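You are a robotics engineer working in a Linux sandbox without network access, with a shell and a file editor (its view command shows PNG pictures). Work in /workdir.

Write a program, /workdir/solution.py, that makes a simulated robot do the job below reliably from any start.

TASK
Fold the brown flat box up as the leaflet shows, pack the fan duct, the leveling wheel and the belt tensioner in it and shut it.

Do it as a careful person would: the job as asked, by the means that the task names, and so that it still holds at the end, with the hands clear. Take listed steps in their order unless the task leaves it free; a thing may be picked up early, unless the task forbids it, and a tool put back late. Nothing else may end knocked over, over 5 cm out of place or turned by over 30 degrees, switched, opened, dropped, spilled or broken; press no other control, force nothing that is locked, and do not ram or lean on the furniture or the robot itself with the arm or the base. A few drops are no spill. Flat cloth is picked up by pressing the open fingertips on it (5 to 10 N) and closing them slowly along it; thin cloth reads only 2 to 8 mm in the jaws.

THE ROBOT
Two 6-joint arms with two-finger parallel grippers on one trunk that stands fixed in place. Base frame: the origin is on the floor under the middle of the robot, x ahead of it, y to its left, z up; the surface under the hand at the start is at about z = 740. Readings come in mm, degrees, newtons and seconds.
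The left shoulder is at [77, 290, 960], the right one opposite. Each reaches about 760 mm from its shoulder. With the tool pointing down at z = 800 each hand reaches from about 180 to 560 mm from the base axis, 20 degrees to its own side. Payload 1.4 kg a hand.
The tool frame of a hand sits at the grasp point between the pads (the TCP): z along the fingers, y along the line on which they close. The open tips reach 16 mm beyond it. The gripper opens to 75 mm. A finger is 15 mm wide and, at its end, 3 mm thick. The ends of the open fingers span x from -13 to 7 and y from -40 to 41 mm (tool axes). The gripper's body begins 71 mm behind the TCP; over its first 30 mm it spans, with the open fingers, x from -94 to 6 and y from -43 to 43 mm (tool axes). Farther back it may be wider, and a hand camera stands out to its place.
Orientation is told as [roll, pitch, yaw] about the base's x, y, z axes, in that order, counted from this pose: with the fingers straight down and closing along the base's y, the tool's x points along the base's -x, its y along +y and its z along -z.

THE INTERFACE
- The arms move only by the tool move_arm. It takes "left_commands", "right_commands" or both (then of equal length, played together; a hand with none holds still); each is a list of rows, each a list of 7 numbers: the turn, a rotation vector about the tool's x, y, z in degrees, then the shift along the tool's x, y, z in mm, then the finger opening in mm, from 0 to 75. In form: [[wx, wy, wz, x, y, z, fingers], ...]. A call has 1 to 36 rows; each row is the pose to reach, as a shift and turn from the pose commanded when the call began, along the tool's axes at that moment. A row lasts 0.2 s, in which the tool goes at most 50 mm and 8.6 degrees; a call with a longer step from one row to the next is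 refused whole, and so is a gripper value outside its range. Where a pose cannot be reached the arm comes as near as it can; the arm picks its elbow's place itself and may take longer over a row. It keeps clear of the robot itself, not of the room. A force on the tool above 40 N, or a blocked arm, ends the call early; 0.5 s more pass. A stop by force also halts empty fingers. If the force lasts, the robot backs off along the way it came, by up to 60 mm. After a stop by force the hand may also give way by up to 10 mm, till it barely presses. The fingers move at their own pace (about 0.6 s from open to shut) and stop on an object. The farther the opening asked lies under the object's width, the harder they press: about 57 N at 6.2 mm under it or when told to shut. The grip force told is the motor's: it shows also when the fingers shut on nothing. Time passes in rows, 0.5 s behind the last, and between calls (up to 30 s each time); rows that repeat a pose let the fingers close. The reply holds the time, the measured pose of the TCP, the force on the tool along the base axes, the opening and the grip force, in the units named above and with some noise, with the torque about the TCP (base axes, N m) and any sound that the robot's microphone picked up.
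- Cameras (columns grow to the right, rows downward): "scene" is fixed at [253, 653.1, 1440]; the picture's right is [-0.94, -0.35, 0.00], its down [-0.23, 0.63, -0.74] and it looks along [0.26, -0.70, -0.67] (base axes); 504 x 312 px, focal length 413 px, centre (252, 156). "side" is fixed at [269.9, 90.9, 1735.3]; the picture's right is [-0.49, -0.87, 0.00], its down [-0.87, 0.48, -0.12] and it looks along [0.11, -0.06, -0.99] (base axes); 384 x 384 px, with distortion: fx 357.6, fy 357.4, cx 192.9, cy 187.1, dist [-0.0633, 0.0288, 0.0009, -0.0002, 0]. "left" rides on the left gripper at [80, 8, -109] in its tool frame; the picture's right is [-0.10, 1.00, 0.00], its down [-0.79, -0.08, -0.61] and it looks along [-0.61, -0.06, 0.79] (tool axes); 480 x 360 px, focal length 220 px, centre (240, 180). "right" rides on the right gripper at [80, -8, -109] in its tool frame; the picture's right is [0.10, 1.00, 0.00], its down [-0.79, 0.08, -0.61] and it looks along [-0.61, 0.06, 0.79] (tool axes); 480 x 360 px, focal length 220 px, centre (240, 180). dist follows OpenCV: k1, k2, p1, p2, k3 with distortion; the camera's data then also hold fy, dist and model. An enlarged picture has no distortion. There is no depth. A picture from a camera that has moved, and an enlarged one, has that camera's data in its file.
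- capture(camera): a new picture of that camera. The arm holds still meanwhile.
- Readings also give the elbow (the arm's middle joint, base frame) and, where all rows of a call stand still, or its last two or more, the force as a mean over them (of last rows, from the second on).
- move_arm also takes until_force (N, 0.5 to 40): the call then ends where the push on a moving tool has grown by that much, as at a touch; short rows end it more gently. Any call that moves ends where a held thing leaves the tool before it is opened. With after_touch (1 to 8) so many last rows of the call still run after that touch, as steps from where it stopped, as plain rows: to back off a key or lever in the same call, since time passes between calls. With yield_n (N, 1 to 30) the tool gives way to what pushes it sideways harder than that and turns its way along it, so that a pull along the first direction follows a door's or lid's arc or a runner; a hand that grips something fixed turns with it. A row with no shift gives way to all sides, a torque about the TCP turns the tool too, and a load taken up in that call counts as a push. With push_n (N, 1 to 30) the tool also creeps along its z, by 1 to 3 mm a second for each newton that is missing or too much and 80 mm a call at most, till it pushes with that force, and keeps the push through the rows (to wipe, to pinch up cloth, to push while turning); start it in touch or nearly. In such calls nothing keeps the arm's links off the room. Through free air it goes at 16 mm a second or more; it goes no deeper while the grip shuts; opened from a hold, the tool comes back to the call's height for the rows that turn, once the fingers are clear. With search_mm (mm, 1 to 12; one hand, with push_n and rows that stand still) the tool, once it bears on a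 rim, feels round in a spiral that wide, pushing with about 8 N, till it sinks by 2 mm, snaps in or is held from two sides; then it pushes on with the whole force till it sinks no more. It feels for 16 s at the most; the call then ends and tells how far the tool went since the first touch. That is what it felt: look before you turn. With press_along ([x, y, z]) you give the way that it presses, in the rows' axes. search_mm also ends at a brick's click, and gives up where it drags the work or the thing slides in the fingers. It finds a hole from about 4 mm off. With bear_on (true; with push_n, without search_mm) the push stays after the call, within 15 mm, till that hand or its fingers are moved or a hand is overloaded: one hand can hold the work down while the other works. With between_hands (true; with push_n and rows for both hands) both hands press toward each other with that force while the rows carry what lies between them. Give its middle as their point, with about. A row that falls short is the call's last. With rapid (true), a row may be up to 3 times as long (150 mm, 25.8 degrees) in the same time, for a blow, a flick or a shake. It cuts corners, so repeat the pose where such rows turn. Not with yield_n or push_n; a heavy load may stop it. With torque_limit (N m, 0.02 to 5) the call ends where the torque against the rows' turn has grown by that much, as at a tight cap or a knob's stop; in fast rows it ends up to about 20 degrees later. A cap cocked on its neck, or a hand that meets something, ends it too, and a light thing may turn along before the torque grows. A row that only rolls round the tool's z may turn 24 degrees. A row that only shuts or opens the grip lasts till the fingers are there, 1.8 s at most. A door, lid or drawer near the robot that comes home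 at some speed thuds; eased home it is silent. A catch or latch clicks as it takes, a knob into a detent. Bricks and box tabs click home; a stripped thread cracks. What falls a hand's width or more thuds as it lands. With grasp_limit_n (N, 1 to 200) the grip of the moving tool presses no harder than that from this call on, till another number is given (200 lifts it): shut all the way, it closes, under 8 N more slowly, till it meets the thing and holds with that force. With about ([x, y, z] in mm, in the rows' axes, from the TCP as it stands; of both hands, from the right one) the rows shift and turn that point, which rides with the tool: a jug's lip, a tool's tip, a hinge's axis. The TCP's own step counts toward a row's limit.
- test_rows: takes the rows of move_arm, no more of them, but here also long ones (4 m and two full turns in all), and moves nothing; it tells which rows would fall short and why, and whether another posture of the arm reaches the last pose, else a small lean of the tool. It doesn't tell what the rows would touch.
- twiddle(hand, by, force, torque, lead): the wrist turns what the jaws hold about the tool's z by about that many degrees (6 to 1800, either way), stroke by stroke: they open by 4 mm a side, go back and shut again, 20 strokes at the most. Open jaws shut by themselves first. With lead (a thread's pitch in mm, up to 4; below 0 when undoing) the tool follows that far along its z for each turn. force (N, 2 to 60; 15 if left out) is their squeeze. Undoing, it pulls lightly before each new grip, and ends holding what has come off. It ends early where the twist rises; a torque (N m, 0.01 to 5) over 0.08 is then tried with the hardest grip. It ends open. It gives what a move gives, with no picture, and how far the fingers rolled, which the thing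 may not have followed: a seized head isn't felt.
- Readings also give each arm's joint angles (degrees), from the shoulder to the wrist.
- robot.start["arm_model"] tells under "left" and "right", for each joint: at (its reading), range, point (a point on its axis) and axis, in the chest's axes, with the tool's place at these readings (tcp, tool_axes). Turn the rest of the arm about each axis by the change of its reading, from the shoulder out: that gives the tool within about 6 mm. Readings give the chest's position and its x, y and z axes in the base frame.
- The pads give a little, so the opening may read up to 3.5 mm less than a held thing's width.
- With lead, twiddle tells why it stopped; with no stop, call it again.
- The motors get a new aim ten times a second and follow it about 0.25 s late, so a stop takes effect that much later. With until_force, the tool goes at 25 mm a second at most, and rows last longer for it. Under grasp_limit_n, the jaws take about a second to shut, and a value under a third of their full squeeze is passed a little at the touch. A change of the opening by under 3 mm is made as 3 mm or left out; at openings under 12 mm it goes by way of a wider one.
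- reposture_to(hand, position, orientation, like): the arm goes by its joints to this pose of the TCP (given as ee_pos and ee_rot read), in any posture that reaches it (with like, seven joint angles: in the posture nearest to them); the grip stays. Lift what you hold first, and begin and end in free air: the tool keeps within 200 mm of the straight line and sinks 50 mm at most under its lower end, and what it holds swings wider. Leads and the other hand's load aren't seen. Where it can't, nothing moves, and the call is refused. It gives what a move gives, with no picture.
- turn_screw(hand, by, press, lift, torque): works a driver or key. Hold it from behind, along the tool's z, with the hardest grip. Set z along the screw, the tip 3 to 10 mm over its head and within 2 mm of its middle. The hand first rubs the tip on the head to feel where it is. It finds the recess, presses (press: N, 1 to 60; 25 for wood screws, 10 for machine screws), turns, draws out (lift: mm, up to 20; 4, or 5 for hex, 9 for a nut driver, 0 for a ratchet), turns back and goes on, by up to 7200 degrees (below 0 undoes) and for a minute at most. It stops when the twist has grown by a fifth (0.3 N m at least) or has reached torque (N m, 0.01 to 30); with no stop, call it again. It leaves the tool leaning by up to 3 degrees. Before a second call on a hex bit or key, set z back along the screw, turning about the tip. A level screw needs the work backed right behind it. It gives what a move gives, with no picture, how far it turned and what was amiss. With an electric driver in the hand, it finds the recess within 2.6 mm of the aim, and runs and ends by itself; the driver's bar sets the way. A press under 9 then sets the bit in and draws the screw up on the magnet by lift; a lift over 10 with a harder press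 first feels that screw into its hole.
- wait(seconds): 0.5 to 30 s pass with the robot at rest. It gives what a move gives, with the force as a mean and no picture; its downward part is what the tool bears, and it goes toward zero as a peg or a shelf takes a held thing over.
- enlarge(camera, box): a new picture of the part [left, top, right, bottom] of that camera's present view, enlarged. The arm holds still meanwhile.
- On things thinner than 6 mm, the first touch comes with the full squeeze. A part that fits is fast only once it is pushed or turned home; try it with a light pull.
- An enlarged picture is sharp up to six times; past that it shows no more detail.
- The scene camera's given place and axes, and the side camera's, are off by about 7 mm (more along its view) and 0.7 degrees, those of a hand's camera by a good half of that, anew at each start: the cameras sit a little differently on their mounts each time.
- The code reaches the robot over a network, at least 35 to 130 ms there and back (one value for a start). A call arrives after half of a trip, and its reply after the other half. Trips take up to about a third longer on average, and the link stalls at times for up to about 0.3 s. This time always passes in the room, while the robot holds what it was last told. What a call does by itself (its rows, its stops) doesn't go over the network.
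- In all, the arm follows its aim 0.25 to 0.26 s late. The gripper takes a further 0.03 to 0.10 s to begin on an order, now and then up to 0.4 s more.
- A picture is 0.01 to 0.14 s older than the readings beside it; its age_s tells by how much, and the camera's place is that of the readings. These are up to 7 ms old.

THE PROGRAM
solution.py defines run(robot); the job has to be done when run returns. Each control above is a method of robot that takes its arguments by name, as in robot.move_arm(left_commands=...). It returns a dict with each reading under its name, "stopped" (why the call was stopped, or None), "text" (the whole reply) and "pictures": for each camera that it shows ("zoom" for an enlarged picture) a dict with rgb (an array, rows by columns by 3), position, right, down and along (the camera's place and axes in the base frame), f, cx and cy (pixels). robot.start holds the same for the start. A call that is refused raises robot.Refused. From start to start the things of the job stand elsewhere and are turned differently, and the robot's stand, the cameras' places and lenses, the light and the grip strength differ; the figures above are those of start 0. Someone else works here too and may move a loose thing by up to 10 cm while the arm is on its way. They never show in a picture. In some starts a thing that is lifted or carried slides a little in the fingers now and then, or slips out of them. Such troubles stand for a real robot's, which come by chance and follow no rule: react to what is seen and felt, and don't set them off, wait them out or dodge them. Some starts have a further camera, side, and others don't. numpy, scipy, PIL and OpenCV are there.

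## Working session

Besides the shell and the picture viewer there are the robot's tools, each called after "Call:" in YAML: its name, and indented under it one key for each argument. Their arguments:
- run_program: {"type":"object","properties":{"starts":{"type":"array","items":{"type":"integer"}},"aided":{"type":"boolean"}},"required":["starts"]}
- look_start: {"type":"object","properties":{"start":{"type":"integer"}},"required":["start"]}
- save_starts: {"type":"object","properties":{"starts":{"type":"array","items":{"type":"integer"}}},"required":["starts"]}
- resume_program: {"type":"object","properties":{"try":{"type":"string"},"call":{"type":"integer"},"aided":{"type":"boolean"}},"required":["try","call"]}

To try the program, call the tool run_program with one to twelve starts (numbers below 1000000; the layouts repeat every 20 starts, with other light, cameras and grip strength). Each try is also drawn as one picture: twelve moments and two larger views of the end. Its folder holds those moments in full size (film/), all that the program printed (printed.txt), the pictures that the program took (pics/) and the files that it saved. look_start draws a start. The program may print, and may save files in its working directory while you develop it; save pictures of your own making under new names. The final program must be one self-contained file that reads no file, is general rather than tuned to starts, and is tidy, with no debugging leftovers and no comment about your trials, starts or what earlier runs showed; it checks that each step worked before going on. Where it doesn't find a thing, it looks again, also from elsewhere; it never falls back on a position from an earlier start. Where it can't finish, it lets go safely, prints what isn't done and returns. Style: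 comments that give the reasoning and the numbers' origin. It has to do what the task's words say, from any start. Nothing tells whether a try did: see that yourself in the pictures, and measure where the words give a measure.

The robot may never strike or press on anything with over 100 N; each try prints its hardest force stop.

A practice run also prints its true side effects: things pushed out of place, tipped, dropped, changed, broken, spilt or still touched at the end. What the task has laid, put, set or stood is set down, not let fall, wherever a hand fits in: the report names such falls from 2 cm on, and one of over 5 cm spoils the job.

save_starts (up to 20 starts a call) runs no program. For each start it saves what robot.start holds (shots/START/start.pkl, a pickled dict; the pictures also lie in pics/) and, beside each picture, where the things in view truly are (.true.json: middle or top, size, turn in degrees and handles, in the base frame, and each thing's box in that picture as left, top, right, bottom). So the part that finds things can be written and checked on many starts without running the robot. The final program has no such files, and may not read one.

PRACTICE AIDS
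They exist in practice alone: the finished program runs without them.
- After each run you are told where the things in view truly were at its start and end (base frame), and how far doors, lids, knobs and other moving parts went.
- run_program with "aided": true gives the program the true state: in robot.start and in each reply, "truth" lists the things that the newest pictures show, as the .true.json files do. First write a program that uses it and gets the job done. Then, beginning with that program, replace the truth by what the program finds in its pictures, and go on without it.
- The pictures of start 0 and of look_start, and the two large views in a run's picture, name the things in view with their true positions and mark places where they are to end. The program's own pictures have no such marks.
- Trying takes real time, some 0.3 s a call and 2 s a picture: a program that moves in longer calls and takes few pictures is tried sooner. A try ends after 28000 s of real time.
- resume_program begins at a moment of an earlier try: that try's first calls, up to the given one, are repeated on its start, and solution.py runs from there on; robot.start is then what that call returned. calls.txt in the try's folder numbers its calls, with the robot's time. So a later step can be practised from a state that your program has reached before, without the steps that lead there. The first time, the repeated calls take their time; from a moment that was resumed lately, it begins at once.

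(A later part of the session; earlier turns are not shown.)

```bash
cd /workdir && cat src/a_geo.py src/b_arm.py src/c_box.py
```

```text
import re
from collections import namedtuple
from contextlib import suppress
from functools import partial

import cv2
import numpy as np
from scipy.optimize import least_squares
from scipy.spatial import ConvexHull
from scipy.spatial.transform import Rotation

X, Y, Z = np.eye(3)
DOWN = np.diag([-1.0, 1.0, -1.0])       # the tool's axes with the fingers straight down
HANDS = ('left', 'right')
OTHER = {'left': 'right', 'right': 'left'}
SIDE = {'left': 1, 'right': -1}
TABLE = 740.0
TIP = 16.0                              # the fingertips lie this far beyond the TCP


class Snag(Exception):
    """A move was cut short or a thing was not where it should be: let go, look and try again."""


class Trouble(Exception):
    """A step did not work, and trying again did not help."""


# ---------------------------------------------------------------- geometry

def unit(v):
    v = np.asarray(v, float)
    return v / np.linalg.norm(v)


def cos_sin(deg):
    return np.cos(np.radians(deg)), np.sin(np.radians(deg))


def turn(vector):
    """Rotation matrix of a rotation vector in degrees."""
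    return cv2.Rodrigues(np.radians(np.asarray(vector, float)))[0]


def rot(axis, deg):
    return turn(unit(axis) * deg)


def turn_of(R):
    """Rotation vector, in degrees, of a rotation matrix."""
    return np.degrees(Rotation.from_matrix(R).as_rotvec())


def pose(p=(0, 0, 0), R=np.eye(3)):
    T = np.eye(4)
    T[:3, :3], T[:3, 3] = R, p
    return T


def inv(T):
    return pose(-T[:3, :3].T @ T[:3, 3], T[:3, :3].T)


def apply(T, p):
    return np.asarray(p, float) @ T[:3, :3].T + T[:3, 3]


def blend(A, B, s):
    return pose(A[:3, 3] + s * (B[:3, 3] - A[:3, 3]), A[:3, :3] @ turn(s * turn_of(A[:3, :3].T @ B[:3, :3])))


def frame(z, x):
    z = unit(z)
    x = unit(np.asarray(x, float) - z * np.dot(x, z))
    return np.column_stack([x, np.cross(z, x), z])


def on_table(x, y, yaw):
    return pose([x, y, TABLE], rot(Z, yaw))


def yaw_of(T):
    return np.degrees(np.arctan2(T[1, 0], T[0, 0]))


def leaning(toward, deg, yaw=0.0):
    """Tool axes: fingers down and turned by yaw, then the wrist tipped toward a level direction."""
    return rot(np.cross(Z, toward), deg) @ rot(Z, yaw) @ DOWN



def apart(A, B):
    """The mm and the degrees between two poses."""
    step = inv(A) @ B
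    return np.array([np.linalg.norm(step[:3, 3]), np.linalg.norm(turn_of(step[:3, :3]))])


def tip_at(tip, R):
    """The tool pose that has the fingertips at this point."""
    return pose(np.asarray(tip, float) - TIP * R[:, 2], R)


def backed(T, mm):
    return T @ pose([0, 0, -mm])


# ---------------------------------------------------------------- the arms

JOINTS = [0, 1, 3, 4, 5, 6]                         # the third joint never moves
STIFFNESS = np.array([75, 75, 75, 13, 12, 12.0])    # N m/rad: measured torque over lag of each joint


class Arm:
    """Kinematics of one arm, and the command that makes its soft joints give a wanted force."""

    def __init__(self, start, hand):
        model = start['arm_model'][hand]
        self.chest = pose(start['chest position'], np.array(start['chest axes']).T)
        self.zero = self.latest = np.array(model['at'])[JOINTS]
        self.range = np.array(model['range'])[JOINTS] + [2, -2]
        self.range[2, 0] = 36       # with a straighter elbow the hand strays by centimetres from its reading
        self.points = np.array(model['point'])[JOINTS]
        self.axes = np.array([unit(model['axis'][j]) for j in JOINTS])
        self.tool = pose(model['tcp'], frame(model['tool_axes'][2], model['tool_axes'][0]))
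        self.shoulder = apply(self.chest, self.points[0])

    def forward(self, q):
        """Tool pose and Jacobian (mm and rad per rad) at the joint angles q."""
        T, points, axes = self.chest, [], []
        for point, axis, angle in zip(self.points, self.axes, q - self.zero):
            points.append(apply(T, point))
            axes.append(T[:3, :3] @ axis)
            R = turn(axis * angle)
            T = T @ pose(point - R @ point, R)
        T = T @ self.tool
        return T, np.vstack([np.cross(axes, T[:3, 3] - np.array(points)).T, np.array(axes).T])

    def solve(self, T, q, lever=200.0):
        """Joint angles for the pose T, starting from q, and by how many mm they miss it (a radian counts as lever)."""
        weight = np.array([1, 1, 1, lever, lever, lever])
        for _ in range(60):
            now, J = self.forward(q)
            error = np.r_[T[:3, 3] - now[:3, 3], np.radians(turn_of(T[:3, :3] @ now[:3, :3].T))] * weight
            J = J * weight[:, None]
            for _ in range(3):      # a joint that would go past its stop is left out, and the others make up for it
                step = np.degrees(np.linalg.solve(J.T @ J + 25 * np.eye(6), J.T @ error))
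                J[:, np.where(step < 0, q <= self.range[:, 0], q >= self.range[:, 1])] = 0
            if np.abs(step).max() < 0.01:
                break
            q = np.clip(q + step * min(1, 20 / np.abs(step).max()), self.range[:, 0], self.range[:, 1])
        return q, np.linalg.norm(error)

    def nearest(self, T, q):
        """Like solve; but out of reach the tool leans rather than misses its place."""
        q, miss = self.solve(T, q)
        return (self.solve(T, q, 40.0)[0] if miss > 0.3 else q), miss

    def posture(self, T):
        """Elbow-up joint angles for the pose T, or for the nearest pose that they allow."""
        found = [self.nearest(T, self.latest)]
        if found[0][1] > 0.3:
            wrist = apply(T, [-44, 0, -200]) - self.shoulder
            heading = -np.degrees(np.arctan2(wrist[1], wrist[0]))
            found += [self.nearest(T, np.array([heading, 20, 88, 70, 90, roll])) for roll in (70, -70)]
        self.latest = min(found, key=lambda one: round(one[1] / 3))[0]
        return self.latest

    def sway(self, q):
        """Shift (mm) and turn (degrees) of the tool for each of its errors.

        They are: a degree in each joint, a mm along each axis at the arm's foot, and a mm and a degree
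        along each axis at the tool.
        """
        J = self.forward(q)[1]
        return np.c_[np.r_[np.radians(J[:3]), J[3:]], np.eye(6, 3), np.eye(6)]

    def pushing(self, T, force):
        """The pose to command so that the tool rests at T while its tips push with this force."""
        q = self.posture(T)
        torque = self.forward(q)[1].T @ np.r_[force, np.cross(TIP * T[:3, 2], force)] / 1000
        return self.forward(q + np.degrees(torque / STIFFNESS))[0]


class Hands:
    """Moves both hands through absolute poses and keeps the last readings."""

    def __init__(self, robot):
        self.robot, self.last = robot, robot.start
        self.arm = {h: Arm(robot.start, h) for h in HANDS}
        self.command = {h: (self.read(h), self.gap(h)) for h in HANDS}
        self.adrift = set()     # the hands whose commanded pose is not known exactly
        self.clicks = 0

    def read(self, hand):
        roll, pitch, yaw = self.last[hand + '_ee_rot']
        return pose(self.last[hand + '_ee_pos'], rot(Z, yaw) @ rot(Y, pitch) @ rot(X, roll) @ DOWN)

    def joints(self, hand):
        return np.array(self.last[hand + '_joint angles'])[JOINTS]

    def gap(self, hand):
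        return self.last[hand + '_finger_gap']

    def keep(self, reply):
        self.last = reply
        self.clicks += str(reply.get('heard')).count('click')

    def wait(self, seconds):
        self.keep(self.robot.wait(seconds=seconds))

    def go(self, paths, mm=30.0, deg=7.0, rest=0, resumes=4, **options):
        """Play {hand: [(pose, opening), ...]} together in rows of at most mm and deg, then rest for some rows."""
        reachable = {h: self.within_reach(h, r) for h, r in self.in_steps(paths, mm, deg).items()}
        # Near a straight elbow a short way takes a wide swing of the joints; at over 7 degrees a row the arm sways.
        swings = np.max([swing for _, swing in reachable.values()], axis=0)
        rows = self.in_steps({h: r for h, (r, _) in reachable.items()}, 49, 8.4, np.ceil(swings / 7))
        rows = {h: r + r[-1:] * rest for h, r in rows.items()}
        count = max(map(len, rows.values()))
        for first in range(0, count, 36):
            commands = {h + '_commands': [self.row(h, *row) for row in r[first:first + 36]] for h, r in rows.items()}
            self.keep(self.robot.move_arm(**commands, **options))
            short = {key.split()[0]: text for key, text in self.last.items() if 'out of reach' in key}
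            trouble = self.last['stopped'] or ' '.join(short.values())
            named = re.search(r'row (\d+)', trouble)
            last = min(first + (int(named.group(1)) if named else 36), count) - 1
            self.command.update({h: r[last] for h, r in rows.items()})
            if not trouble:
                continue
            ahead = {h: rows[h][last:] if h in rows else [self.command[h]] for h in HANDS}
            if self.last['stopped']:
                # A stop makes the measured poses the commanded ones, for both hands. Card that slides off a
                # finger gives a stop, too; then the move goes on, and the look after it tells what came of it.
                slight, reset = 'left the tool' in trouble, HANDS
            else:
                slight = all(float(miss) < 9 for miss in re.findall(r'([\d.]+) (?:mm|degrees)', trouble))
                reset = () if slight else short
                self.adrift.update(short)
            self.command.update({h: (self.read(h), self.command[h][1]) for h in reset})
            if not (slight and resumes):
                raise Snag(trouble)
            return self.go(ahead, mm, deg, 0, resumes - 1, **options)

    def anchor(self, hand):
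        """Rows are relative, so one that fell short leaves an offset. This takes it out; call it in free air."""
        if hand in self.adrift:
            T = self.command[hand][0]
            with suppress(self.robot.Refused):
                self.keep(self.robot.reposture_to(
                    hand=hand, position=T[:3, 3].tolist(), like=self.last[hand + '_joint angles'],
                    orientation=Rotation.from_matrix(T[:3, :3] @ DOWN).as_euler('xyz', degrees=True).tolist()))
                self.adrift.remove(hand)

    def in_steps(self, paths, mm, deg, least=None):
        """The paths cut into rows of at most mm and deg, equally many for each hand."""
        count = max(map(len, paths.values()))
        paths = {h: [self.command[h]] + p + p[-1:] * (count - len(p)) for h, p in paths.items()}
        rows = {h: [] for h in paths}
        for i, n in enumerate(np.ones(count) if least is None else least):
            n = int(max(1, n, *(np.ceil(max(apart(p[i][0], p[i + 1][0]) / [mm, deg])) for p in paths.values())))
            for h, p in paths.items():
                (A, a), (B, b) = p[i:i + 2]
                rows[h] += [(blend(A, B, k / n), a + (b - a) * k / n) for k in range(1, n + 1)]
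        return rows

    def within_reach(self, hand, rows):
        """The rows, each moved to the nearest pose that the joints allow; and how far each swings the upper arm."""
        arm, out = self.arm[hand], []
        joints = [arm.nearest(self.command[hand][0], self.joints(hand))[0]]
        for T, gap in rows:
            q, miss = arm.nearest(T, joints[-1])
            out.append((arm.forward(q)[0] if miss > 0.3 else T, gap))
            joints.append(q)
        return out, np.abs(np.diff(joints, axis=0))[:, :3].max(1)

    def row(self, hand, T, gap):
        step = inv(self.command[hand][0]) @ T
        return [float(v) for v in (*turn_of(step[:3, :3]), *step[:3, 3], np.clip(gap, 0, 75))]

    def way_to(self, hand, goal, level):
        """A way up, across at level(x, y) and down to the goal. It is even in the joints, so the wrist unwinds."""
        def raised(T):
            return pose([*T[:2, 3], max(T[2, 3], level(T[:2, 3]))], T[:3, :3])
        arm, (start, gap) = self.arm[hand], self.command[hand]
        if all(apart(start, goal[0]) < [45, 25]):
            return [goal]
        first, last = arm.solve(start, self.joints(hand))[0], arm.posture(goal[0])
        across = [(raised(arm.forward(first + s * (last - first))[0]), gap + s * (goal[1] - gap))
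                  for s in np.linspace(0, 1, 7)[1:-1]]
        return [(raised(start), gap)] + across + [goal]
# ---------------------------------------------------------------- the box
# Box frame: origin on the table under the middle of the bottom, x toward the lid, z up.
# The outlines (mm) were measured in close pictures of the flat blank.

CARD = 3.0
SCOOP = 7.0         # height of a fingertip that slips under a raised edge; any lower, it may jam on the table


def both_halves(half):
    return half + [(x, -y) for x, y in half[::-1]]


def blank():
    """name: (parent, point on the crease, direction from the crease to the free edge, outline)."""
    panels = {
        'bottom': (None, (0, 0), (1, 0), both_halves([(-66.5, 81.5), (66.5, 81.5)])),
        'front wall': ('bottom', (-66.5, 0), (-1, 0), both_halves([(-109.7, 83), (-66.5, 83)])),
        'wall top': ('front wall', (-109.7, 0), (-1, 0), both_halves([(-116.2, 79), (-109.7, 79)])),
        'inner wall': ('wall top', (-116.2, 0), (-1, 0), both_halves(
            [(-158, 28), (-160.5, 28), (-160.5, 61), (-158, 61), (-158, 77), (-116.2, 79)])),
        'back wall': ('bottom', (66.5, 0), (1, 0), both_halves([(66.5, 81.5), (110, 81.5)])),
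        'lid': ('back wall', (110, 0), (1, 0), both_halves([(110, 77), (233, 77)])),
        'lid flap': ('lid', (233, 0), (1, 0), both_halves([(233, 71.5), (268, 60)])),
    }
    for hand, s in zip(HANDS, (1, -1)):
        def mirrored(*points):
            return [(x, s * y) for x, y in points][::s]
        side = hand + ' side'
        panels[side] = ('bottom', (0, s * 81.5), (0, s), mirrored((-63, 81.5), (-63, 125), (63.3, 125), (63.3, 81.5)))
        panels[hand + ' front ear'] = (side, (-63, s * 104), (-1, 0), mirrored(
            (-119.5, 85), (-119.5, 113), (-101.5, 123), (-63, 123), (-63, 85)))
        panels[hand + ' back ear'] = (side, (63.3, s * 104), (1, 0), mirrored(
            (63.3, 85), (63.3, 123), (95, 123), (114, 112), (114, 85)))
        panels[hand + ' lid wing'] = ('lid', (171.5, s * 77), (0, s), mirrored(
            (117, 77), (124, 92), (138, 104), (156, 111.5), (213.5, 111.5), (226, 77)))
    return panels


PANELS = blank()
CREASES = [name for name in PANELS if name != 'bottom']


def crease_frame(name):
    """In the flat blank: origin on the crease, x toward the free edge, z out of the inner face."""
    _, point, out, _ = PANELS[name]
    return pose([*point, CARD / 2], frame(Z, [*out, 0]))


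CREASE_FRAME = {name: crease_frame(name) for name in PANELS}


def folded(angles):
    """For each panel, the motion from its place in the flat blank to its place at these angles."""
    motion = {'bottom': np.eye(4)}
    for name in CREASES:
        C = CREASE_FRAME[name]
        motion[name] = motion[PANELS[name][0]] @ C @ pose(R=turn(-Y * angles.get(name, 0.0))) @ inv(C)
    return motion


def panel_frame(name, angles):
    """The crease frame of a panel, carried along to where the panel stands at these angles."""
    return folded(angles)[name] @ CREASE_FRAME[name]




def bending(crease, angles, panel, r, off, moment):
    """A point r along a panel and off behind it, and the force there that gives the crease this moment (N mm)."""
    point = apply(panel_frame(panel, angles), [r, 0, -off])
    C = panel_frame(crease, angles)
    axis, radius = -C[:3, 1], point - C[:3, 3]
    radius -= axis * (radius @ axis)
    return point, moment * np.cross(axis, radius) / (radius @ radius)


def bearing(crease, angles, panel, edge, r, R, moment):
    """Tip, axes and force of a finger that bends a crease from behind a panel, with its tip r along the panel.

    A finger that stands steeper than the panel bears on the panel's edge instead of with its tip.
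    """
    P = panel_frame(panel, angles)
    out, _, inward = -R[:, 2] @ P[:3, :3]
    slope = np.clip(inward / max(out, 0.1) + 0.17, 0, 1)        # 0.17 is the finger's own taper
    force = bending(crease, angles, panel, np.interp(slope, [0, 0.2], [r, edge]), 0, moment)[1]
    force -= P[:3, 0] * np.linalg.norm(force) * slope * 0.6
    tip = apply(P, [r, 0, -4 - (edge - r) * slope])
    tip[2] = max(tip[2], SCOOP)
    return tip, R, force
```

```bash
cd /workdir && cat src/d_eyes.py src/e_parts.py
```

```text
# ---------------------------------------------------------------- seeing the box

SLOTS = [[(-63.5, y), (-58.5, y), (-58.5, y + 35), (-63.5, y + 35)] for y in (27, -62)]
BROWN = 0.45            # log(red/blue) of the card, over that of the table, under any light


def solid(points):
    """The planes (outward normal, offset) of the convex body round these points."""
    return np.unique(ConvexHull(points).equations.round(6), axis=0)


def block(x, y, z):
    return [(a, b, c) for a in x for b in y for c in z]


def hand_solids(gap, margin):
    """Fingers, body, camera and wrist in the tool frame, grown by a margin."""
    fingers = [block((-5, 7), (s * gap / 2, s * (gap / 2 + 3)), (TIP,))
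               + block((-50, 7), (s * gap / 2, s * (gap / 2 + 9)), (-14,))
               + block((-95, 7), (s * gap / 2, s * (gap / 2 + 28)), (-58, -72)) for s in (1, -1)]
    rest = [block((-95, 7), (-52, 52), (-66, -135)), block((0, 100), (-30, 30), (-89, -135)),
            block((-86, -2), (-42, 42), (-135, -290))]
    return [solid(part) - [0, 0, 0, margin] for part in fingers + rest]


def moved(planes, T):
    return planes @ inv(T)


def cast(eye, rays, solids):
    """For each ray and solid, how far along the ray it is met (inf where it is missed)."""
    planes = np.vstack(solids)
    firsts = np.cumsum([0] + [len(s) for s in solids[:-1]])
    slope = rays @ planes[:, :3].T + 1e-9
    t = -(planes[:, :3] @ eye + planes[:, 3]) / slope
    enter = np.maximum.reduceat(np.where(slope < 0, t, 0), firsts, axis=1)
    leave = np.minimum.reduceat(np.where(slope > 0, t, np.inf), firsts, axis=1)
    return np.where(enter < leave, enter, np.inf)


def rim_points():
    """Rows of (panel, x, y, outward x, outward y) every 5 mm along all outlines of the blank."""
    rows = []
    outlines = [(k, PANELS[name][3], 1) for k, name in enumerate(PANELS)] + [(0, slot, -1) for slot in SLOTS]
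    for k, outline, outward in outlines:
        corners = np.array(outline, float)
        outward *= np.sign(cv2.contourArea(np.float32(corners), True))
        for a, b in zip(corners, np.roll(corners, -1, 0)):
            n = int(round(np.linalg.norm(b - a) / 5 - 0.2))
            along = unit(b - a)
            rows += [(k, *(a + (b - a) * (i + 0.5) / n), outward * along[1], -outward * along[0]) for i in range(n)]
    return np.array(rows)


RIM = rim_points()
RIM_PANEL = RIM[:, 0].astype(int)
SOLIDS = [solid([(x, y, z) for x, y in PANELS[name][3] for z in (0, CARD)]) for name in PANELS]


def rim_at(angles, inset=0):
    """The rim points, so many mm in from the edges, in the box frame."""
    motions = np.array(list(folded(angles).values()))[RIM_PANEL]
    return (motions[:, :3, :2] @ (RIM[:, 1:3] - inset * RIM[:, 3:])[..., None])[..., 0] + motions[:, :3, 3]


def hangs_on(name, crease):
    return name is not None and (name == crease or hangs_on(PANELS[name][0], crease))


HANGS = np.array([[hangs_on(name, crease) for crease in CREASES] for name in PANELS])


def camera_pose(data):
    return pose(data['position'], frame(data['along'], data['right']))


def table_colour(data):
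    """The table's log colour. It fills most of a first picture, and no large thing there is richer in blue."""
    pixels = np.log(cv2.blur(data['rgb'], (5, 5)).reshape(-1, 3) + 6.0)
    return np.median(pixels[pixels[:, 2] > np.percentile(pixels[:, 2], 70)], axis=0)


class Picture:
    """A hand camera's picture in log colours over the table's, and how the hands stood when it was taken."""

    def __init__(self, data, hand, hands, mount, white):
        self.hand, self.rgb = hand, data['rgb']
        self.f, self.centre = data['f'], np.array([data['cx'], data['cy']]) - 0.5
        self.readings = {h: (camera_pose(data) @ inv(mount) if h == hand else hands.read(h),
                             hands.arm[h].sway(hands.joints(h))) for h in HANDS}
        self.level = np.log(cv2.GaussianBlur(np.float32(self.rgb), (0, 0), 0.6) + 6) - np.float32(white)
        self.light = self.level[..., 1]
        self.brown = self.level[..., 0] - self.level[..., 2]
        hue, self.saturation, _ = cv2.split(cv2.cvtColor(cv2.GaussianBlur(np.exp(self.level), (0, 0), 0.7), cv2.COLOR_RGB2HSV))
        self.hue = (hue + 60) % 360 - 60
        self.solids = {h: hand_solids(hands.gap(h), 3 if h == hand else 12) for h in HANDS}
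        del self.solids[hand][3:]       # a camera sees neither itself nor its wrist

    def project(self, camera, points):
        p = apply(inv(camera), points)
        return self.centre + self.f * p[..., :2] / np.maximum(p[..., 2:], 1), p[..., 2]

    def rays(self, camera, pixels):
        """Directions through the pixels, of unit length along the camera's axis."""
        return np.c_[(pixels - self.centre) / self.f, np.ones(len(pixels))] @ camera[:3, :3].T

    def ground(self, camera, pixels, height):
        """The points at this height over the table that the pixels show."""
        rays = self.rays(camera, pixels)
        return camera[:3, 3] + rays * (TABLE + height - camera[2, 3]) / np.minimum(rays[:, 2:], -0.01)

    def holds(self, pixels, margin):
        return ((pixels > margin) & (pixels < np.array(self.light.shape[::-1]) - 1 - margin)).all(-1)


def steps_along(image, pixels, normals, reach):
    """By how much the image falls, from 2 pixels before to 2 pixels after, at each half pixel of each normal."""
    way = np.arange(-reach, reach + 0.25, 0.5)[None, :, None] * normals[:, None]
    profiles = sum(cv2.remap(image, np.float32((pixels + aside * normals[:, ::-1] * [1, -1])[:, None] + way), None,
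                             cv2.INTER_LINEAR, borderMode=cv2.BORDER_REPLICATE) for aside in (-2, 0, 2))
    kernel = np.float32([[1, 1, 1, 1, 0, -1, -1, -1, -1]]) / 12
    return cv2.filter2D(profiles, -1, kernel, borderType=cv2.BORDER_REPLICATE)


def edge_offsets(picture, pixels, normals, outline, reach):
    """How far along each normal the nearest fitting edge lies (inf: none within reach).

    The card's outline is a fall in brown; an edge in front of more card is only a change of light.
    """
    if not len(pixels):
        return np.zeros(0)
    brown = steps_along(picture.brown, pixels, normals, reach + 3) / (0.4 * BROWN)
    light = np.abs(steps_along(picture.light, pixels, normals, reach + 3)) / 0.15
    strength = np.where(outline[:, None], brown, light)
    before, here, after = strength[:, 5:-7], strength[:, 6:-6], strength[:, 7:-5]
    places = np.arange(-reach, reach + 0.25, 0.5) + (after - before) / np.maximum(2 * here - before - after, 1e-6) / 4
    places[(here < 1) | (here < before) | (here <= after)] = np.inf
    return places[np.arange(len(places)), np.abs(places).argmin(1)]


def renewed(belief, indices, values, doubts):
    """A belief (state, covariance) in which these entries start afresh."""
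    state, spread = belief[0].copy(), belief[1].copy()
    state[indices] = values
    spread[indices] = spread[:, indices] = 0
    spread[indices, indices] = np.square(doubts)
    return state, spread


Fit = namedtuple('Fit', 'score found share surprise belief flaws')


class Eyes:
    """A Kalman filter on the card's edges in the hand cameras' pictures.

    Its state is the box's place (x, y, yaw), the angle of each crease, and for each hand the errors by which
    it truly lies off its readings (see Arm.sway). So a look also tells how to put a finger where it is meant.
    """
    BOX = np.arange(3)
    ANGLE = {name: 3 + k for k, name in enumerate(CREASES)}
    ERROR = {h: 3 + len(CREASES) + 15 * i + np.arange(15) for i, h in enumerate(HANDS)}

    def __init__(self, robot, hands):
        self.robot, self.hands = robot, hands
        self.state = np.zeros(self.ERROR['right'][-1] + 1)
        self.spread = np.diag(np.r_[[0.3] * (3 + len(CREASES)), [1, 1, 1.5, 4, 3, 3, 10, 8, 5, *[0.5] * 6] * 2] ** 2)
        self.locked, self.pictures = set(), []
        first = robot.start['pictures']
        self.white = {h: table_colour(first[h]) for h in HANDS}
        self.given_mount = {h: inv(hands.read(h)) @ camera_pose(first[h]) for h in HANDS}
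        self.mount = dict(self.given_mount)
        for h in HANDS:
            # Where the hands start, their errors all but cancel at the TCP (to some 4 mm).
            own, shift = np.ix_(self.ERROR[h], self.ERROR[h]), hands.arm[h].sway(hands.joints(h))[:3]
            self.spread[own] = np.linalg.inv(np.linalg.inv(self.spread[own]) + shift.T @ shift / 4 ** 2)

    def box(self):
        return on_table(*self.state[self.BOX])

    def angles(self):
        return {name: self.state[k] for name, k in self.ANGLE.items()}

    def expect(self, indices, values, doubts):
        self.state, self.spread = renewed((self.state, self.spread), indices, values, doubts)

    def lock(self, angles):
        """These creases keep these angles from now on."""
        self.expect([self.ANGLE[name] for name in angles], list(angles.values()), 1)
        self.locked = set(angles)

    def true(self, hand, reading, state):
        T, sway = reading
        error = sway @ state[self.ERROR[hand]]
        return pose(T[:3, 3] + error[:3], turn(error[3:]) @ T[:3, :3])

    def tool(self, hand):
        """Where the tool truly is."""
        return self.true(hand, (self.hands.read(hand), self.hands.arm[hand].sway(self.hands.joints(hand))), self.state)

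    def reading_for(self, hand, T):
        """What the arm must read for the tool to be truly at T."""
        arm, reading = self.hands.arm[hand], T
        for _ in range(2):
            error = arm.sway(arm.posture(reading)) @ self.state[self.ERROR[hand]]
            reading = pose(T[:3, 3] - error[:3], turn(-error[3:]) @ T[:3, :3])
        return reading

    def camera(self, picture, state):
        return self.true(picture.hand, picture.readings[picture.hand], state) @ self.mount[picture.hand]

    def hands_in(self, picture, state):
        return [moved(s, self.true(h, picture.readings[h], state)) for h in HANDS for s in picture.solids[h]]

    def snap(self, *hands):
        self.pictures = [Picture(self.robot.capture(camera=h)['pictures'][h], h, self.hands, self.given_mount[h],
                                 self.white[h]) for h in hands]
        return self.pictures

    def calibrate(self, pictures):
        """Shift a camera on its mount so that the wide open fingertips lie where it shows them.

        This needs a bright background, so each pixel is the brightest of several views. Tells whether it had one.
        """
        picture, green = pictures[0], np.max([p.rgb[..., 1] for p in pictures], axis=0)
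        mount, tips, seen = self.given_mount[picture.hand], np.array([[6, s * 39.4, 15.5] for s in (1, -1)]), []
        for left, top in np.int32(picture.project(mount, tips)[0]) - 25:
            window = cv2.resize(green[top:top + 50, left:left + 50], None, fx=4, fy=4, interpolation=cv2.INTER_CUBIC)
            dark = window < np.mean(np.percentile(window, (3, 60)))
            labels = cv2.connectedComponents(np.uint8(dark))[1]
            rows, columns = np.nonzero(labels == np.argmax(np.bincount(labels[-1], dark[-1])))
            if np.ptp(columns[rows < rows.min() + 20]) > 44:        # 5 pixels from its end a finger is 8 wide
                return False
            seen.append([left + (columns[rows < rows.min() + 8].mean() + 0.5) / 4 - 0.5, top + rows.min() / 4 - 0.5])

        def misfit(shift):
            return np.r_[(picture.project(pose(shift) @ mount, tips)[0] - seen).ravel(), shift / 8]
        found = least_squares(misfit, np.zeros(3))
        if found.cost < 5:
            self.mount[picture.hand] = pose(found.x) @ mount
        return found.cost < 5

    def edges(self, picture, state):
        """The card's edges that the picture should show.

        Gives their pixels and normals, whether they are outline, and how each entry of the state shifts them.
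        """
        box, camera = on_table(*state[self.BOX]), self.camera(picture, state)
        motions = np.array([box @ M for M in folded({name: state[k] for name, k in self.ANGLE.items()}).values()])
        M = motions[RIM_PANEL]
        middle = (M[:, :3, :2] @ RIM[:, 1:3, None])[..., 0] + M[:, :3, 3] + M[:, :3, 2] * CARD / 2
        pixels, depth = picture.project(camera, middle)
        keep = picture.holds(pixels, 5) & (depth > 30)
        rim, panel, M, middle = RIM[keep], RIM_PANEL[keep], M[keep], middle[keep]
        outward = (M[:, :3, :2] @ rim[:, 3:, None])[..., 0]
        # The plane through the eye and the edge; its normal points off the card.
        across = np.cross(middle - camera[:3, 3], np.cross(M[:, :3, 2], outward))
        across *= np.sign(np.sum(across * outward, 1, keepdims=True) + 1e-9)
        across /= np.linalg.norm(across @ camera[:3, :2], axis=1, keepdims=True)
        normals = across @ camera[:3, :2]
        # Of the card's two faces, the one that stands out farther makes the edge.
        points = middle + M[:, :3, 2] * CARD / 2 * np.sign(np.sum(across * M[:, :3, 2], 1, keepdims=True))
        pixels, depth = picture.project(camera, points)
        card = [moved(s, T) for s, T in zip(SOLIDS, motions)]
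        met = cast(camera[:3, 3], picture.rays(camera, pixels + 2.5 * normals), card + self.hands_in(picture, state))
        met[np.arange(len(panel)), panel] = np.inf
        behind = met[:, :len(card)].min(1) - depth
        keep = np.isinf(met[:, len(card):]).all(1) & (behind > 10)
        panel, points, across = panel[keep], points[keep], across[keep] * picture.f / depth[keep, None]

        def twist(T):
            return np.radians(np.cross(points - T[:3, 3], across))
        slopes = np.zeros((len(points), len(state)))
        slopes[:, self.BOX] = np.c_[across[:, :2], twist(box)[:, 2]]
        for k, name in enumerate(CREASES):
            C = motions[k + 1] @ CREASE_FRAME[name]
            slopes[:, self.ANGLE[name]] = HANGS[panel, k] * (twist(C) @ -C[:3, 1])
        reading = picture.readings[picture.hand]
        slopes[:, self.ERROR[picture.hand]] = -np.c_[across, twist(self.true(picture.hand, reading, state))] @ reading[1]
        return pixels[keep], normals[keep], np.isinf(behind[keep]), slopes

    def fit(self, pictures, belief):
        """Gauss-Newton steps from a belief, with a narrowing search (pixels) for the edges."""
        state, prior = belief[0], np.linalg.inv(belief[1])
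        for reach in (30, 24, 18, 12, 8, 6, 4, 3, 3):
            weight, pull, hits, kinds = prior.copy(), prior @ (belief[0] - state), [], []
            for picture in pictures:
                pixels, normals, outline, slopes = self.edges(picture, state)
                off = np.minimum(edge_offsets(picture, pixels, normals, outline, reach), 999)
                # Inner edges are easily mistaken for one another, so they count little and only at the end.
                w = np.where(outline, 1, 0.25 * (reach <= 4)) / (1 + (2.5 * off / reach) ** 2) ** 2 / (3 + reach ** 2 / 10)
                weight += (slopes.T * w) @ slopes
                pull += slopes.T @ (w * off)
                hits, kinds = np.r_[hits, np.abs(off) < 2], np.r_[kinds, outline]
            state = state + np.linalg.solve(weight, pull)
        surprise = (state - belief[0]) @ prior @ (state - belief[0])
        score = np.sum(np.where(kinds, 2 * hits - 1, 0.75 * hits - 0.25)) - surprise / 4
        flaws = np.sum(np.where(hits, -0.3, np.where(kinds, 1, 0.4))) + surprise / 2
        return Fit(score, hits @ kinds, hits @ kinds / max(kinds.sum(), 1), surprise, (state, np.linalg.inv(weight)), flaws)

    def best_fit(self, pictures, belief, cases):
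        """The fit of the case with the fewest flaws. The first case is the likeliest, so it has a start of five."""
        fits = [self.fit(pictures, renewed(belief, [self.ANGLE[name] for name in case], list(case.values()), 8))
                for case in cases]
        return min(fits, key=lambda fit: fit.flaws - 5 * (fit is fits[0]))

    def search(self, pictures, angles, mm, deg):
        """The places within mm and deg of the last where most card falls on brown and least on the table."""
        spots = rim_at(angles, 8)[::6]
        steps = np.arange(-mm, mm + 1, 12)
        grid = np.array([(*(self.state[:2] + [a, b]), TABLE) for a in steps for b in steps])
        yaws = self.state[2] + np.arange(-deg, deg, 6)
        votes = np.zeros((len(yaws), len(grid)))
        for picture in pictures:
            card = (picture.brown > BROWN / 2) & (picture.light > -1.2)
            ballot = np.pad(np.where(card, 1, np.where(picture.light > -0.5, -3, 0)), 1)
            camera = self.camera(picture, self.state)
            for k, yaw in enumerate(yaws):
                pixels = picture.project(camera, grid[:, None] + spots @ rot(Z, yaw).T)[0] + 1.5
                column, row = np.clip(pixels, 0, np.array(ballot.shape[::-1]) - 1).astype(int).transpose(2, 0, 1)
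                votes[k] += ballot[row, column].sum(1)
        places = []
        for _ in range(4):
            k, i = np.unravel_index(votes.argmax(), votes.shape)
            places.append([*grid[i, :2], yaws[k]])
            alike = np.abs((yaws - yaws[k] + 180) % 360 - 180) < deg / 4, np.linalg.norm(grid - grid[i], axis=1) < mm / 3
            votes[np.ix_(*alike)] = -np.inf
        return places

    def look(self, hands, cases=({},), slack=1.0, stray=(132, 48)):
        """Take pictures and bring the state up to date; tells whether they show the box.

        cases are the angles that the creases just worked on may have, the likeliest first. slack is how far
        (mm) the box may have slid under the hands, and stray how far (mm, degrees) it is sought if it is gone.
        """
        pictures = self.snap(*hands)
        drift = np.zeros(len(self.state))
        drift[self.BOX] = slack, slack, slack / 2.5
        for name, k in self.ANGLE.items():
            drift[k] = 0 if name in self.locked else 0.2 + 0.015 * abs(self.state[k])     # folded card creeps
        for h in hands:
            # The errors at the tool come of play and load, and half of them are new at each pose.
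            passing = self.ERROR[h][9:]
            self.state[passing] /= 2
            self.spread[passing] /= 2
            self.spread[:, passing] /= 2
            drift[passing] = np.repeat([2.2, 0.45], 3) * (1 + np.linalg.norm(self.hands.last[h + '_force']) / 15)
        self.spread += np.diag(drift ** 2)
        belief = self.state, self.spread
        best = self.best_fit(pictures, belief, cases)
        if best.share < 0.75 or best.found < 25 or best.surprise > 40:
            places = [self.state[self.BOX]] + self.search(pictures, {**self.angles(), **cases[0]}, *stray)
            others = [self.best_fit(pictures, renewed(belief, self.BOX, place, [15, 15, 6]), cases) for place in places]
            other = max(others, key=lambda fit: fit.score)
            best = other if other.score > best.score + 5 else best
        if best.share < 0.6 or best.found < 25:
            return False
        self.state, self.spread = best.belief
        return True


# ---------------------------------------------------------------- seeing the parts
# A part is told by its colour (red and blue are log colours over green), and placed by its shape: the corners,
# in mm, of the convex body round it, measured in close pictures. It is gripped at `grip`, which is in that frame,
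# and is set down in the box at `berth`: clear of the walls by 10 mm and more, where the lid's wings and flap go.

Part = namedtuple('Part', 'colour shape grip berth')
PARTS = {
    'fan duct': Part((160, 200, 0.14),
                     block((-21.5, 3.3), (-23.3, 23.3), (0, 19)) + block((21.5,), (-13, 13), (0, 19)),
                     (-8, 0), (24, 35, 0)),
    'leveling wheel': Part((-25, 14, 0.2),
                           [(*(22.5 * np.array(cos_sin(a))), z) for a in range(0, 360, 15) for z in (0, 18)],
                           (0, 0), (22, -33, -30)),
    'belt tensioner': Part((39, 62, 0.33),
                           block((-12, 12), (-27, 27), (0, 18)),
                           (0, 0), (-21, 0, 0)),
}
COMPASS = np.array([cos_sin(a) for a in range(0, 360, 15)])


def within_work(points):
    """Whether points lie on the part of the table that the arms work on."""
    return (points[..., 0] > 180) & (points[..., 0] < 720) & (np.abs(points[..., 1]) < 420)


def part_mask(picture, name):
    low, high, least = PARTS[name].colour
    mask = (picture.hue > low) & (picture.hue < high) & (picture.saturation > least) & (picture.light > -2.2)
    return cv2.medianBlur(np.uint8(mask), 3)


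def part_in(eyes, picture, name):
    """The pose of a part's underside, and whether all of it is in view; None if the picture does not show it."""
    part, camera = PARTS[name], eyes.camera(picture, eyes.state)
    mask = part_mask(picture, name)
    count, labels = cv2.connectedComponents(cv2.dilate(mask, np.ones((7, 7))))
    blobs = []
    for k in range(1, count):
        pixels = np.argwhere((labels == k) & (mask > 0))[:, ::-1]
        middle = picture.ground(camera, pixels.mean(0, keepdims=True), 15)[0]
        area = len(pixels) * (picture.project(camera, middle)[1] / picture.f) ** 2
        if within_work(middle) and 200 < area < 4000:       # mm2; the parts show 700 to 2300
            blobs.append((area, pixels, middle))
    if not blobs:
        return None
    _, pixels, middle = max(blobs, key=lambda blob: blob[0])
    # The shape is fitted to how far the blob reaches each way, but for the ways in which it may be cut off.
    reach = pixels @ COMPASS.T
    beyond = pixels[reach.argmax(0)] + 3 * COMPASS
    hidden = np.isfinite(cast(camera[:3, 3], picture.rays(camera, beyond), eyes.hands_in(picture, eyes.state))).any(1)
    free = picture.holds(beyond, 1) & ~hidden

    def placed(v):
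        return pose([*v[:2], TABLE + 3.5], rot(Z, v[2]))        # the tray's floor is 4 mm high, the card 3 mm

    def misfit(v):
        shown = picture.project(camera, apply(placed(v), part.shape))[0] @ COMPASS.T
        return np.r_[(shown.max(0) - reach.max(0))[free], (v[:2] - middle[:2]) / 20]
    fits = [least_squares(misfit, [*middle[:2], yaw], loss='soft_l1') for yaw in range(0, 360, 60)]
    return placed(min(fits, key=lambda fit: fit.cost).x), free.mean() > 0.85


def tray_in(eyes, picture, near):
    """Points (x, y) all over the dark tray round this place, as far as the picture shows it."""
    camera = eyes.camera(picture, eyes.state)
    rows, columns = np.mgrid[2:picture.light.shape[0]:4, 2:picture.light.shape[1]:4]
    pixels = np.c_[columns.ravel(), rows.ravel()]
    points = picture.ground(camera, pixels, 5)[:, :2]
    off = np.linalg.norm(points - near, axis=1)
    dark = (picture.light[rows, columns] < -0.48) & (picture.brown[rows, columns] < BROWN / 2)
    dark = dark.ravel() & (off < 200)
    dark &= np.isinf(cast(camera[:3, 3], picture.rays(camera, pixels), eyes.hands_in(picture, eyes.state))).all(1)
    dark = cv2.morphologyEx(np.uint8(dark).reshape(rows.shape), cv2.MORPH_OPEN, np.ones((3, 3)))
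    labels = cv2.connectedComponents(dark)[1].ravel()
    return points[np.isin(labels, labels[(off < 70) & (labels > 0)])]
```

```bash
cd /workdir && cat src/z_dev.py; cat dev/x1.py; cat dev/show.sh; nproc
```

```text
# ================================================================ DEV ONLY
import pickle, sys, time, traceback
np.set_printoptions(precision=1, suppress=True, linewidth=250)
SHORT={'left side':'LS','right side':'RS','front wall':'FW','wall top':'WT','inner wall':'IW','back wall':'BW','lid':'LID','lid flap':'LF','left front ear':'LFE','right front ear':'RFE','left back ear':'LBE','right back ear':'RBE','left lid wing':'LW','right lid wing':'RW'}
DEV=open('dev.txt','w',buffering=1)
def dev(*a): DEV.write(' '.join(str(x) for x in a)+'\n')
_print=print
def print(*a):
    dev('PRINT',*a); _print(*a)
def slim(r): return {a:b for a,b in r.items() if a not in ('pictures','truth','text','arm_model')}
def i3(v): return '(%s)'%' '.join('%.0f'%x for x in v)
def caller():
    f=sys._getframe(2); out=[]
    while f:
        n=f.f_code.co_name
        if n=='achieve' or n=='run': break
        if n not in ('go','wait','snap','call','<listcomp>','<lambda>','dev_look','dev_part'): out.append('%s:%d'%(n,f.f_lineno))
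        f=f.f_back
    return '<'.join(out[:1]+out[1:][-1:])
class Spy:
    def __init__(s, robot, start):
        s.r, s.start, s.Refused = robot, start, robot.Refused
        s.n, s.log, s.angles, s.box, s.things, s.job, s.shown, s.tilt, s.looks = 0, [], {}, None, {}, None, {}, 0, []
        s.note(robot.start); s.last = robot.start; s.caps={}
    def note(s, r):
        s.fresh = []
        for t in r.get('truth') or []:
            s.things[t['name']] = t
            if 'now' in t and t['name'][15:] in SHORT: s.angles[t['name'][15:]] = t['now']; s.fresh.append(t['name'][15:])
            if t['name'] == 'brown flat box': s.box = on_table(*t['centre'][:2], t['yaw'] + 90); s.tilt = t['tilt']
    def changes(s):
        o=''
        if s.box is not None:
            b=np.r_[s.box[:2,3],yaw_of(s.box),s.tilt]
            if np.abs(b-s.shown.get('box',0)).max()>0.9: o+=' box%s'%i3(b); s.shown['box']=b
        for k in s.fresh:
            if abs(s.angles[k]-s.shown.get(k,0))>1.9: o+=' %s %.0f'%(SHORT[k],s.angles[k]); s.shown[k]=s.angles[k]
        for k in PARTS:
            if k in s.things:
                t=s.things[k]; b=np.r_[t['centre'],t['yaw']+90,t['tilt']]
                if np.abs(b-s.shown.get(k,0)).max()>1.5: o+=' %s%s'%(k.split()[1],i3(b)); s.shown[k]=b
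        return o
    def __getattr__(s, k):
        f = getattr(s.r, k)
        def call(**kw):
            who=caller(); r = f(**kw); s.n += 1; s.note(r); o=''
            if 'left_ee_pos' in r: s.last = r
            if k=='capture': s.caps[kw['camera']]=(s.n,{a:b for a,b in r['pictures'][kw['camera']].items() if a!='rgb'})
            else:
                j=s.job; keep=j.hands.last; j.hands.last=r
                for h in HANDS:
                    if h+'_commands' in kw or (k=='wait' and j.tip(h)[2]<140):
                        o+=' %s%s g%.0f F%s'%(h[0].upper(),i3(j.tip(h)),r[h+'_finger_gap'],i3(j.eyes.box()[:3,:3].T@r[h+'_force']))
                j.hands.last=keep
                for key in r:
                    if key=='heard' or 'out of reach' in key or (key=='stopped' and r[key]): o+=' !!%s: %s'%(key,str(r[key])[:150])
            c=s.changes()
            s.log.append(dict(n=s.n, call=k, kw=kw, who=who, last=slim(s.last), angles=dict(s.angles), box=s.box, state=s.job.eyes.state.copy()))
            if k!='capture' or c: dev('%3d %3.0f'%(s.n,s.last['time_s']),who,o,'|'+c if c else '')
            return r
        return call
_look,_best,_part=Eyes.look,Eyes.best_fit,part_in
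def dev_best(E,*a):
    f=_best(E,*a); E.fits.append(f); return f
def dev_look(E,hands,cases=({},),slack=1.0,stray=(132,48)):
    s=E.robot; E.fits=[]; t=time.process_time()
    rec=dict(hands=list(hands),cases=cases,slack=slack,stray=stray,state=E.state.copy(),spread=E.spread.copy(),locked=set(E.locked),mount=dict(E.mount),last=slim(E.hands.last))
    ok=_look(E,hands,cases,slack,stray)
    rec.update(caps={h:s.caps[h] for h in hands},angles=dict(s.angles),fresh=list(s.fresh),box=s.box,n=s.n,ok=ok,after=E.state.copy(),things={k:s.things.get(k) for k in PARTS}); s.looks.append(rec)
    o=' '.join('[sc %.0f n %.0f sh %.2f su %.0f]'%f[:4] for f in (E.fits[:1]+[max(E.fits[1:],key=lambda f:f.score)] if len(E.fits)>1 else E.fits))
    o+=' at%s'%i3(E.state[:3])
    if s.box is not None:
        d=inv(s.box)@E.box(); o+=' err%s'%i3(np.r_[d[:2,3],yaw_of(d)])
    for k,a in E.angles().items():
        if k in s.angles and abs(a-s.angles[k])>5 and k in s.fresh or k in cases[0]: o+=' %s %.0f/%.0f'%(SHORT[k],a,s.angles.get(k,np.nan))
    dev('%3d     LOOK'%s.n,''.join(h[0] for h in hands),'' if ok else 'FAILED',o,'%.1fs'%(time.process_time()-t))
    return ok
def dev_part(E,p,name):
    r=_part(E,p,name); s=E.robot; t=s.things.get(name)
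    if r:
        o=i3(np.r_[r[0][:3,3],yaw_of(r[0])])
        if t: o+=' true%s'%i3(np.r_[t['centre'],t['yaw']+90])
        if s.box is not None: o+=' inbox%s'%i3((inv(E.box())@r[0])[:3,3])
    dev('%3d     PART'%s.n,p.hand[0],name,o+' whole %d'%r[1] if r else None)
    return r
Eyes.look,Eyes.best_fit,part_in=dev_look,dev_best,dev_part
def run(robot):
    ck=pickle.load(open('/workdir/runs/%s/ck_%s.pkl'%RESUME,'rb')) if RESUME else None
    start=ck['start'] if ck else robot.start
    if not ck: pickle.dump({k:v for k,v in start.items() if k!='text'},open('start.pkl','wb'))
    spy=Spy(robot,start); j=spy.job=Job(spy); H,E=j.hands,j.eyes
    def save(k):
        pickle.dump(dict(start={a:b for a,b in start.items() if a not in('text','truth')},spy={a:getattr(spy,a) for a in ('n','angles','box','things','shown','tilt')},x0=x0,
            H=dict(last=slim(H.last),command=H.command,clicks=H.clicks),latest={h:H.arm[h].latest for h in HANDS},
            E={a:getattr(E,a) for a in ('state','spread','locked','mount')},
            j={a:b for a,b in vars(j).items() if a not in ('hands','eyes','go','wait','angles')}),open('ck_%d.pkl'%k,'wb'))
    try:
        if ck:
            vars(spy).update(ck['spy']); x0=E.state[0]=ck['x0']
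        else:
            j.survey(); x0=E.state[0]; dev('mount',{h:(inv(E.given_mount[h])@E.mount[h])[:3,3] for h in HANDS},'tray',len(j.tray))
        for k,step in enumerate(j.steps()):
            if ck and k<RESUME[1]: continue
            if ck and k==RESUME[1]:
                vars(H).update(ck['H']); vars(E).update(ck['E']); vars(j).update(ck['j'])
                for h in HANDS: H.arm[h].latest=ck['latest'][h]
            save(k); dev('== %d %s (call %d)'%(k,step[0],spy.n))
            j.achieve(*step)
            if k==STOP: break
        else:
            print('The box is folded, packed and shut.')
    except (Trouble, Snag, robot.Refused) as trouble:
        print(f'Not done: {trouble}.')
        j.let_go()
    except Exception:
        print(traceback.format_exc())
    try:
        for hand in HANDS:
            with suppress(Snag, robot.Refused):
                j.park(hand)
        spy.wait(seconds=2)
    finally:
        dev('END',{SHORT[k]:round(v) for k,v in spy.angles.items()})
        pickle.dump(dict(log=spy.log,looks=spy.looks),open('log.pkl','wb'))


def trial_front(self):
    holder = self.holder('left', [25, 25], X, 25, -90)
    first = True
    for lean, ro, ps, press, lift in VARIANTS:
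        R = rot(X, ro) @ rot(Z, ps) @ leaning(-X, lean, -90)
        def finger(x, z, push=0.0, up=0.0):
            return self.aim('right', np.array([x, 0, z]), R, [push, 0, up], 50, -1)
        if first:
            self.approach(left=lambda: holder(70), right=lambda: finger(-170, 70))
            self.go({'left': self.landing(holder, HOLD) + [holder(CARD, HOLD, -5 * X)]})
        first = False
        self.go({'right': self.landing(lambda z, n=0: finger(-170, z, 0, -n), 4, -1)})
        self.go({'right': [finger(-158, -1, 4, -4), finger(-154, -1, press, -4)]}, mm=12)
        o = i3(self.tip('right', -1)); Rt = (inv(self.eyes.box()) @ self.eyes.tool('right'))[:3, :3]
        o += ' rot' + i3(turn_of(Rt @ R.T))
        held = []
        for x, z in ((-155, 3), (-155, 9), (-152, 17), (-148, 25)):
            self.go({'right': [finger(x, z, press, lift)]}, mm=6)
            o += ' ' + i3(self.tip('right', -1)[[0, 2]]) + '%.0f' % self.eyes.robot.angles['wall top']
            held.append(finger(x, z, press / 2, lift))
            if self.tip('right', -1)[0] > -135: held = []; o += ' SLIP'; break
        dev('TRIAL', (lean, ro, ps, press, lift), o)
        self.go({'right': held[::-1] + [finger(-175, 25)] if held else [finger(-150, 45), finger(-175, 30)]}, mm=20)
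    raise Trouble('end')
Job.start_front = trial_front
# show.sh RUN_startN from to   (steps)
awk -v a="$2" -v b="$3" '/^== /{p=($2>=a && $2<=b)} p' /workdir/runs/$1/dev.txt | sed -E 's/ *!!stopped: stopped in/ !!/; s/\(the readings are from.*//; s/:[0-9]+<[a-z_]+:[0-9]+//; s/ 0\.[0-9]s$//; s/ +/ /g; s/F\(/(/g' | cut -c1-${4:-170}
2
```

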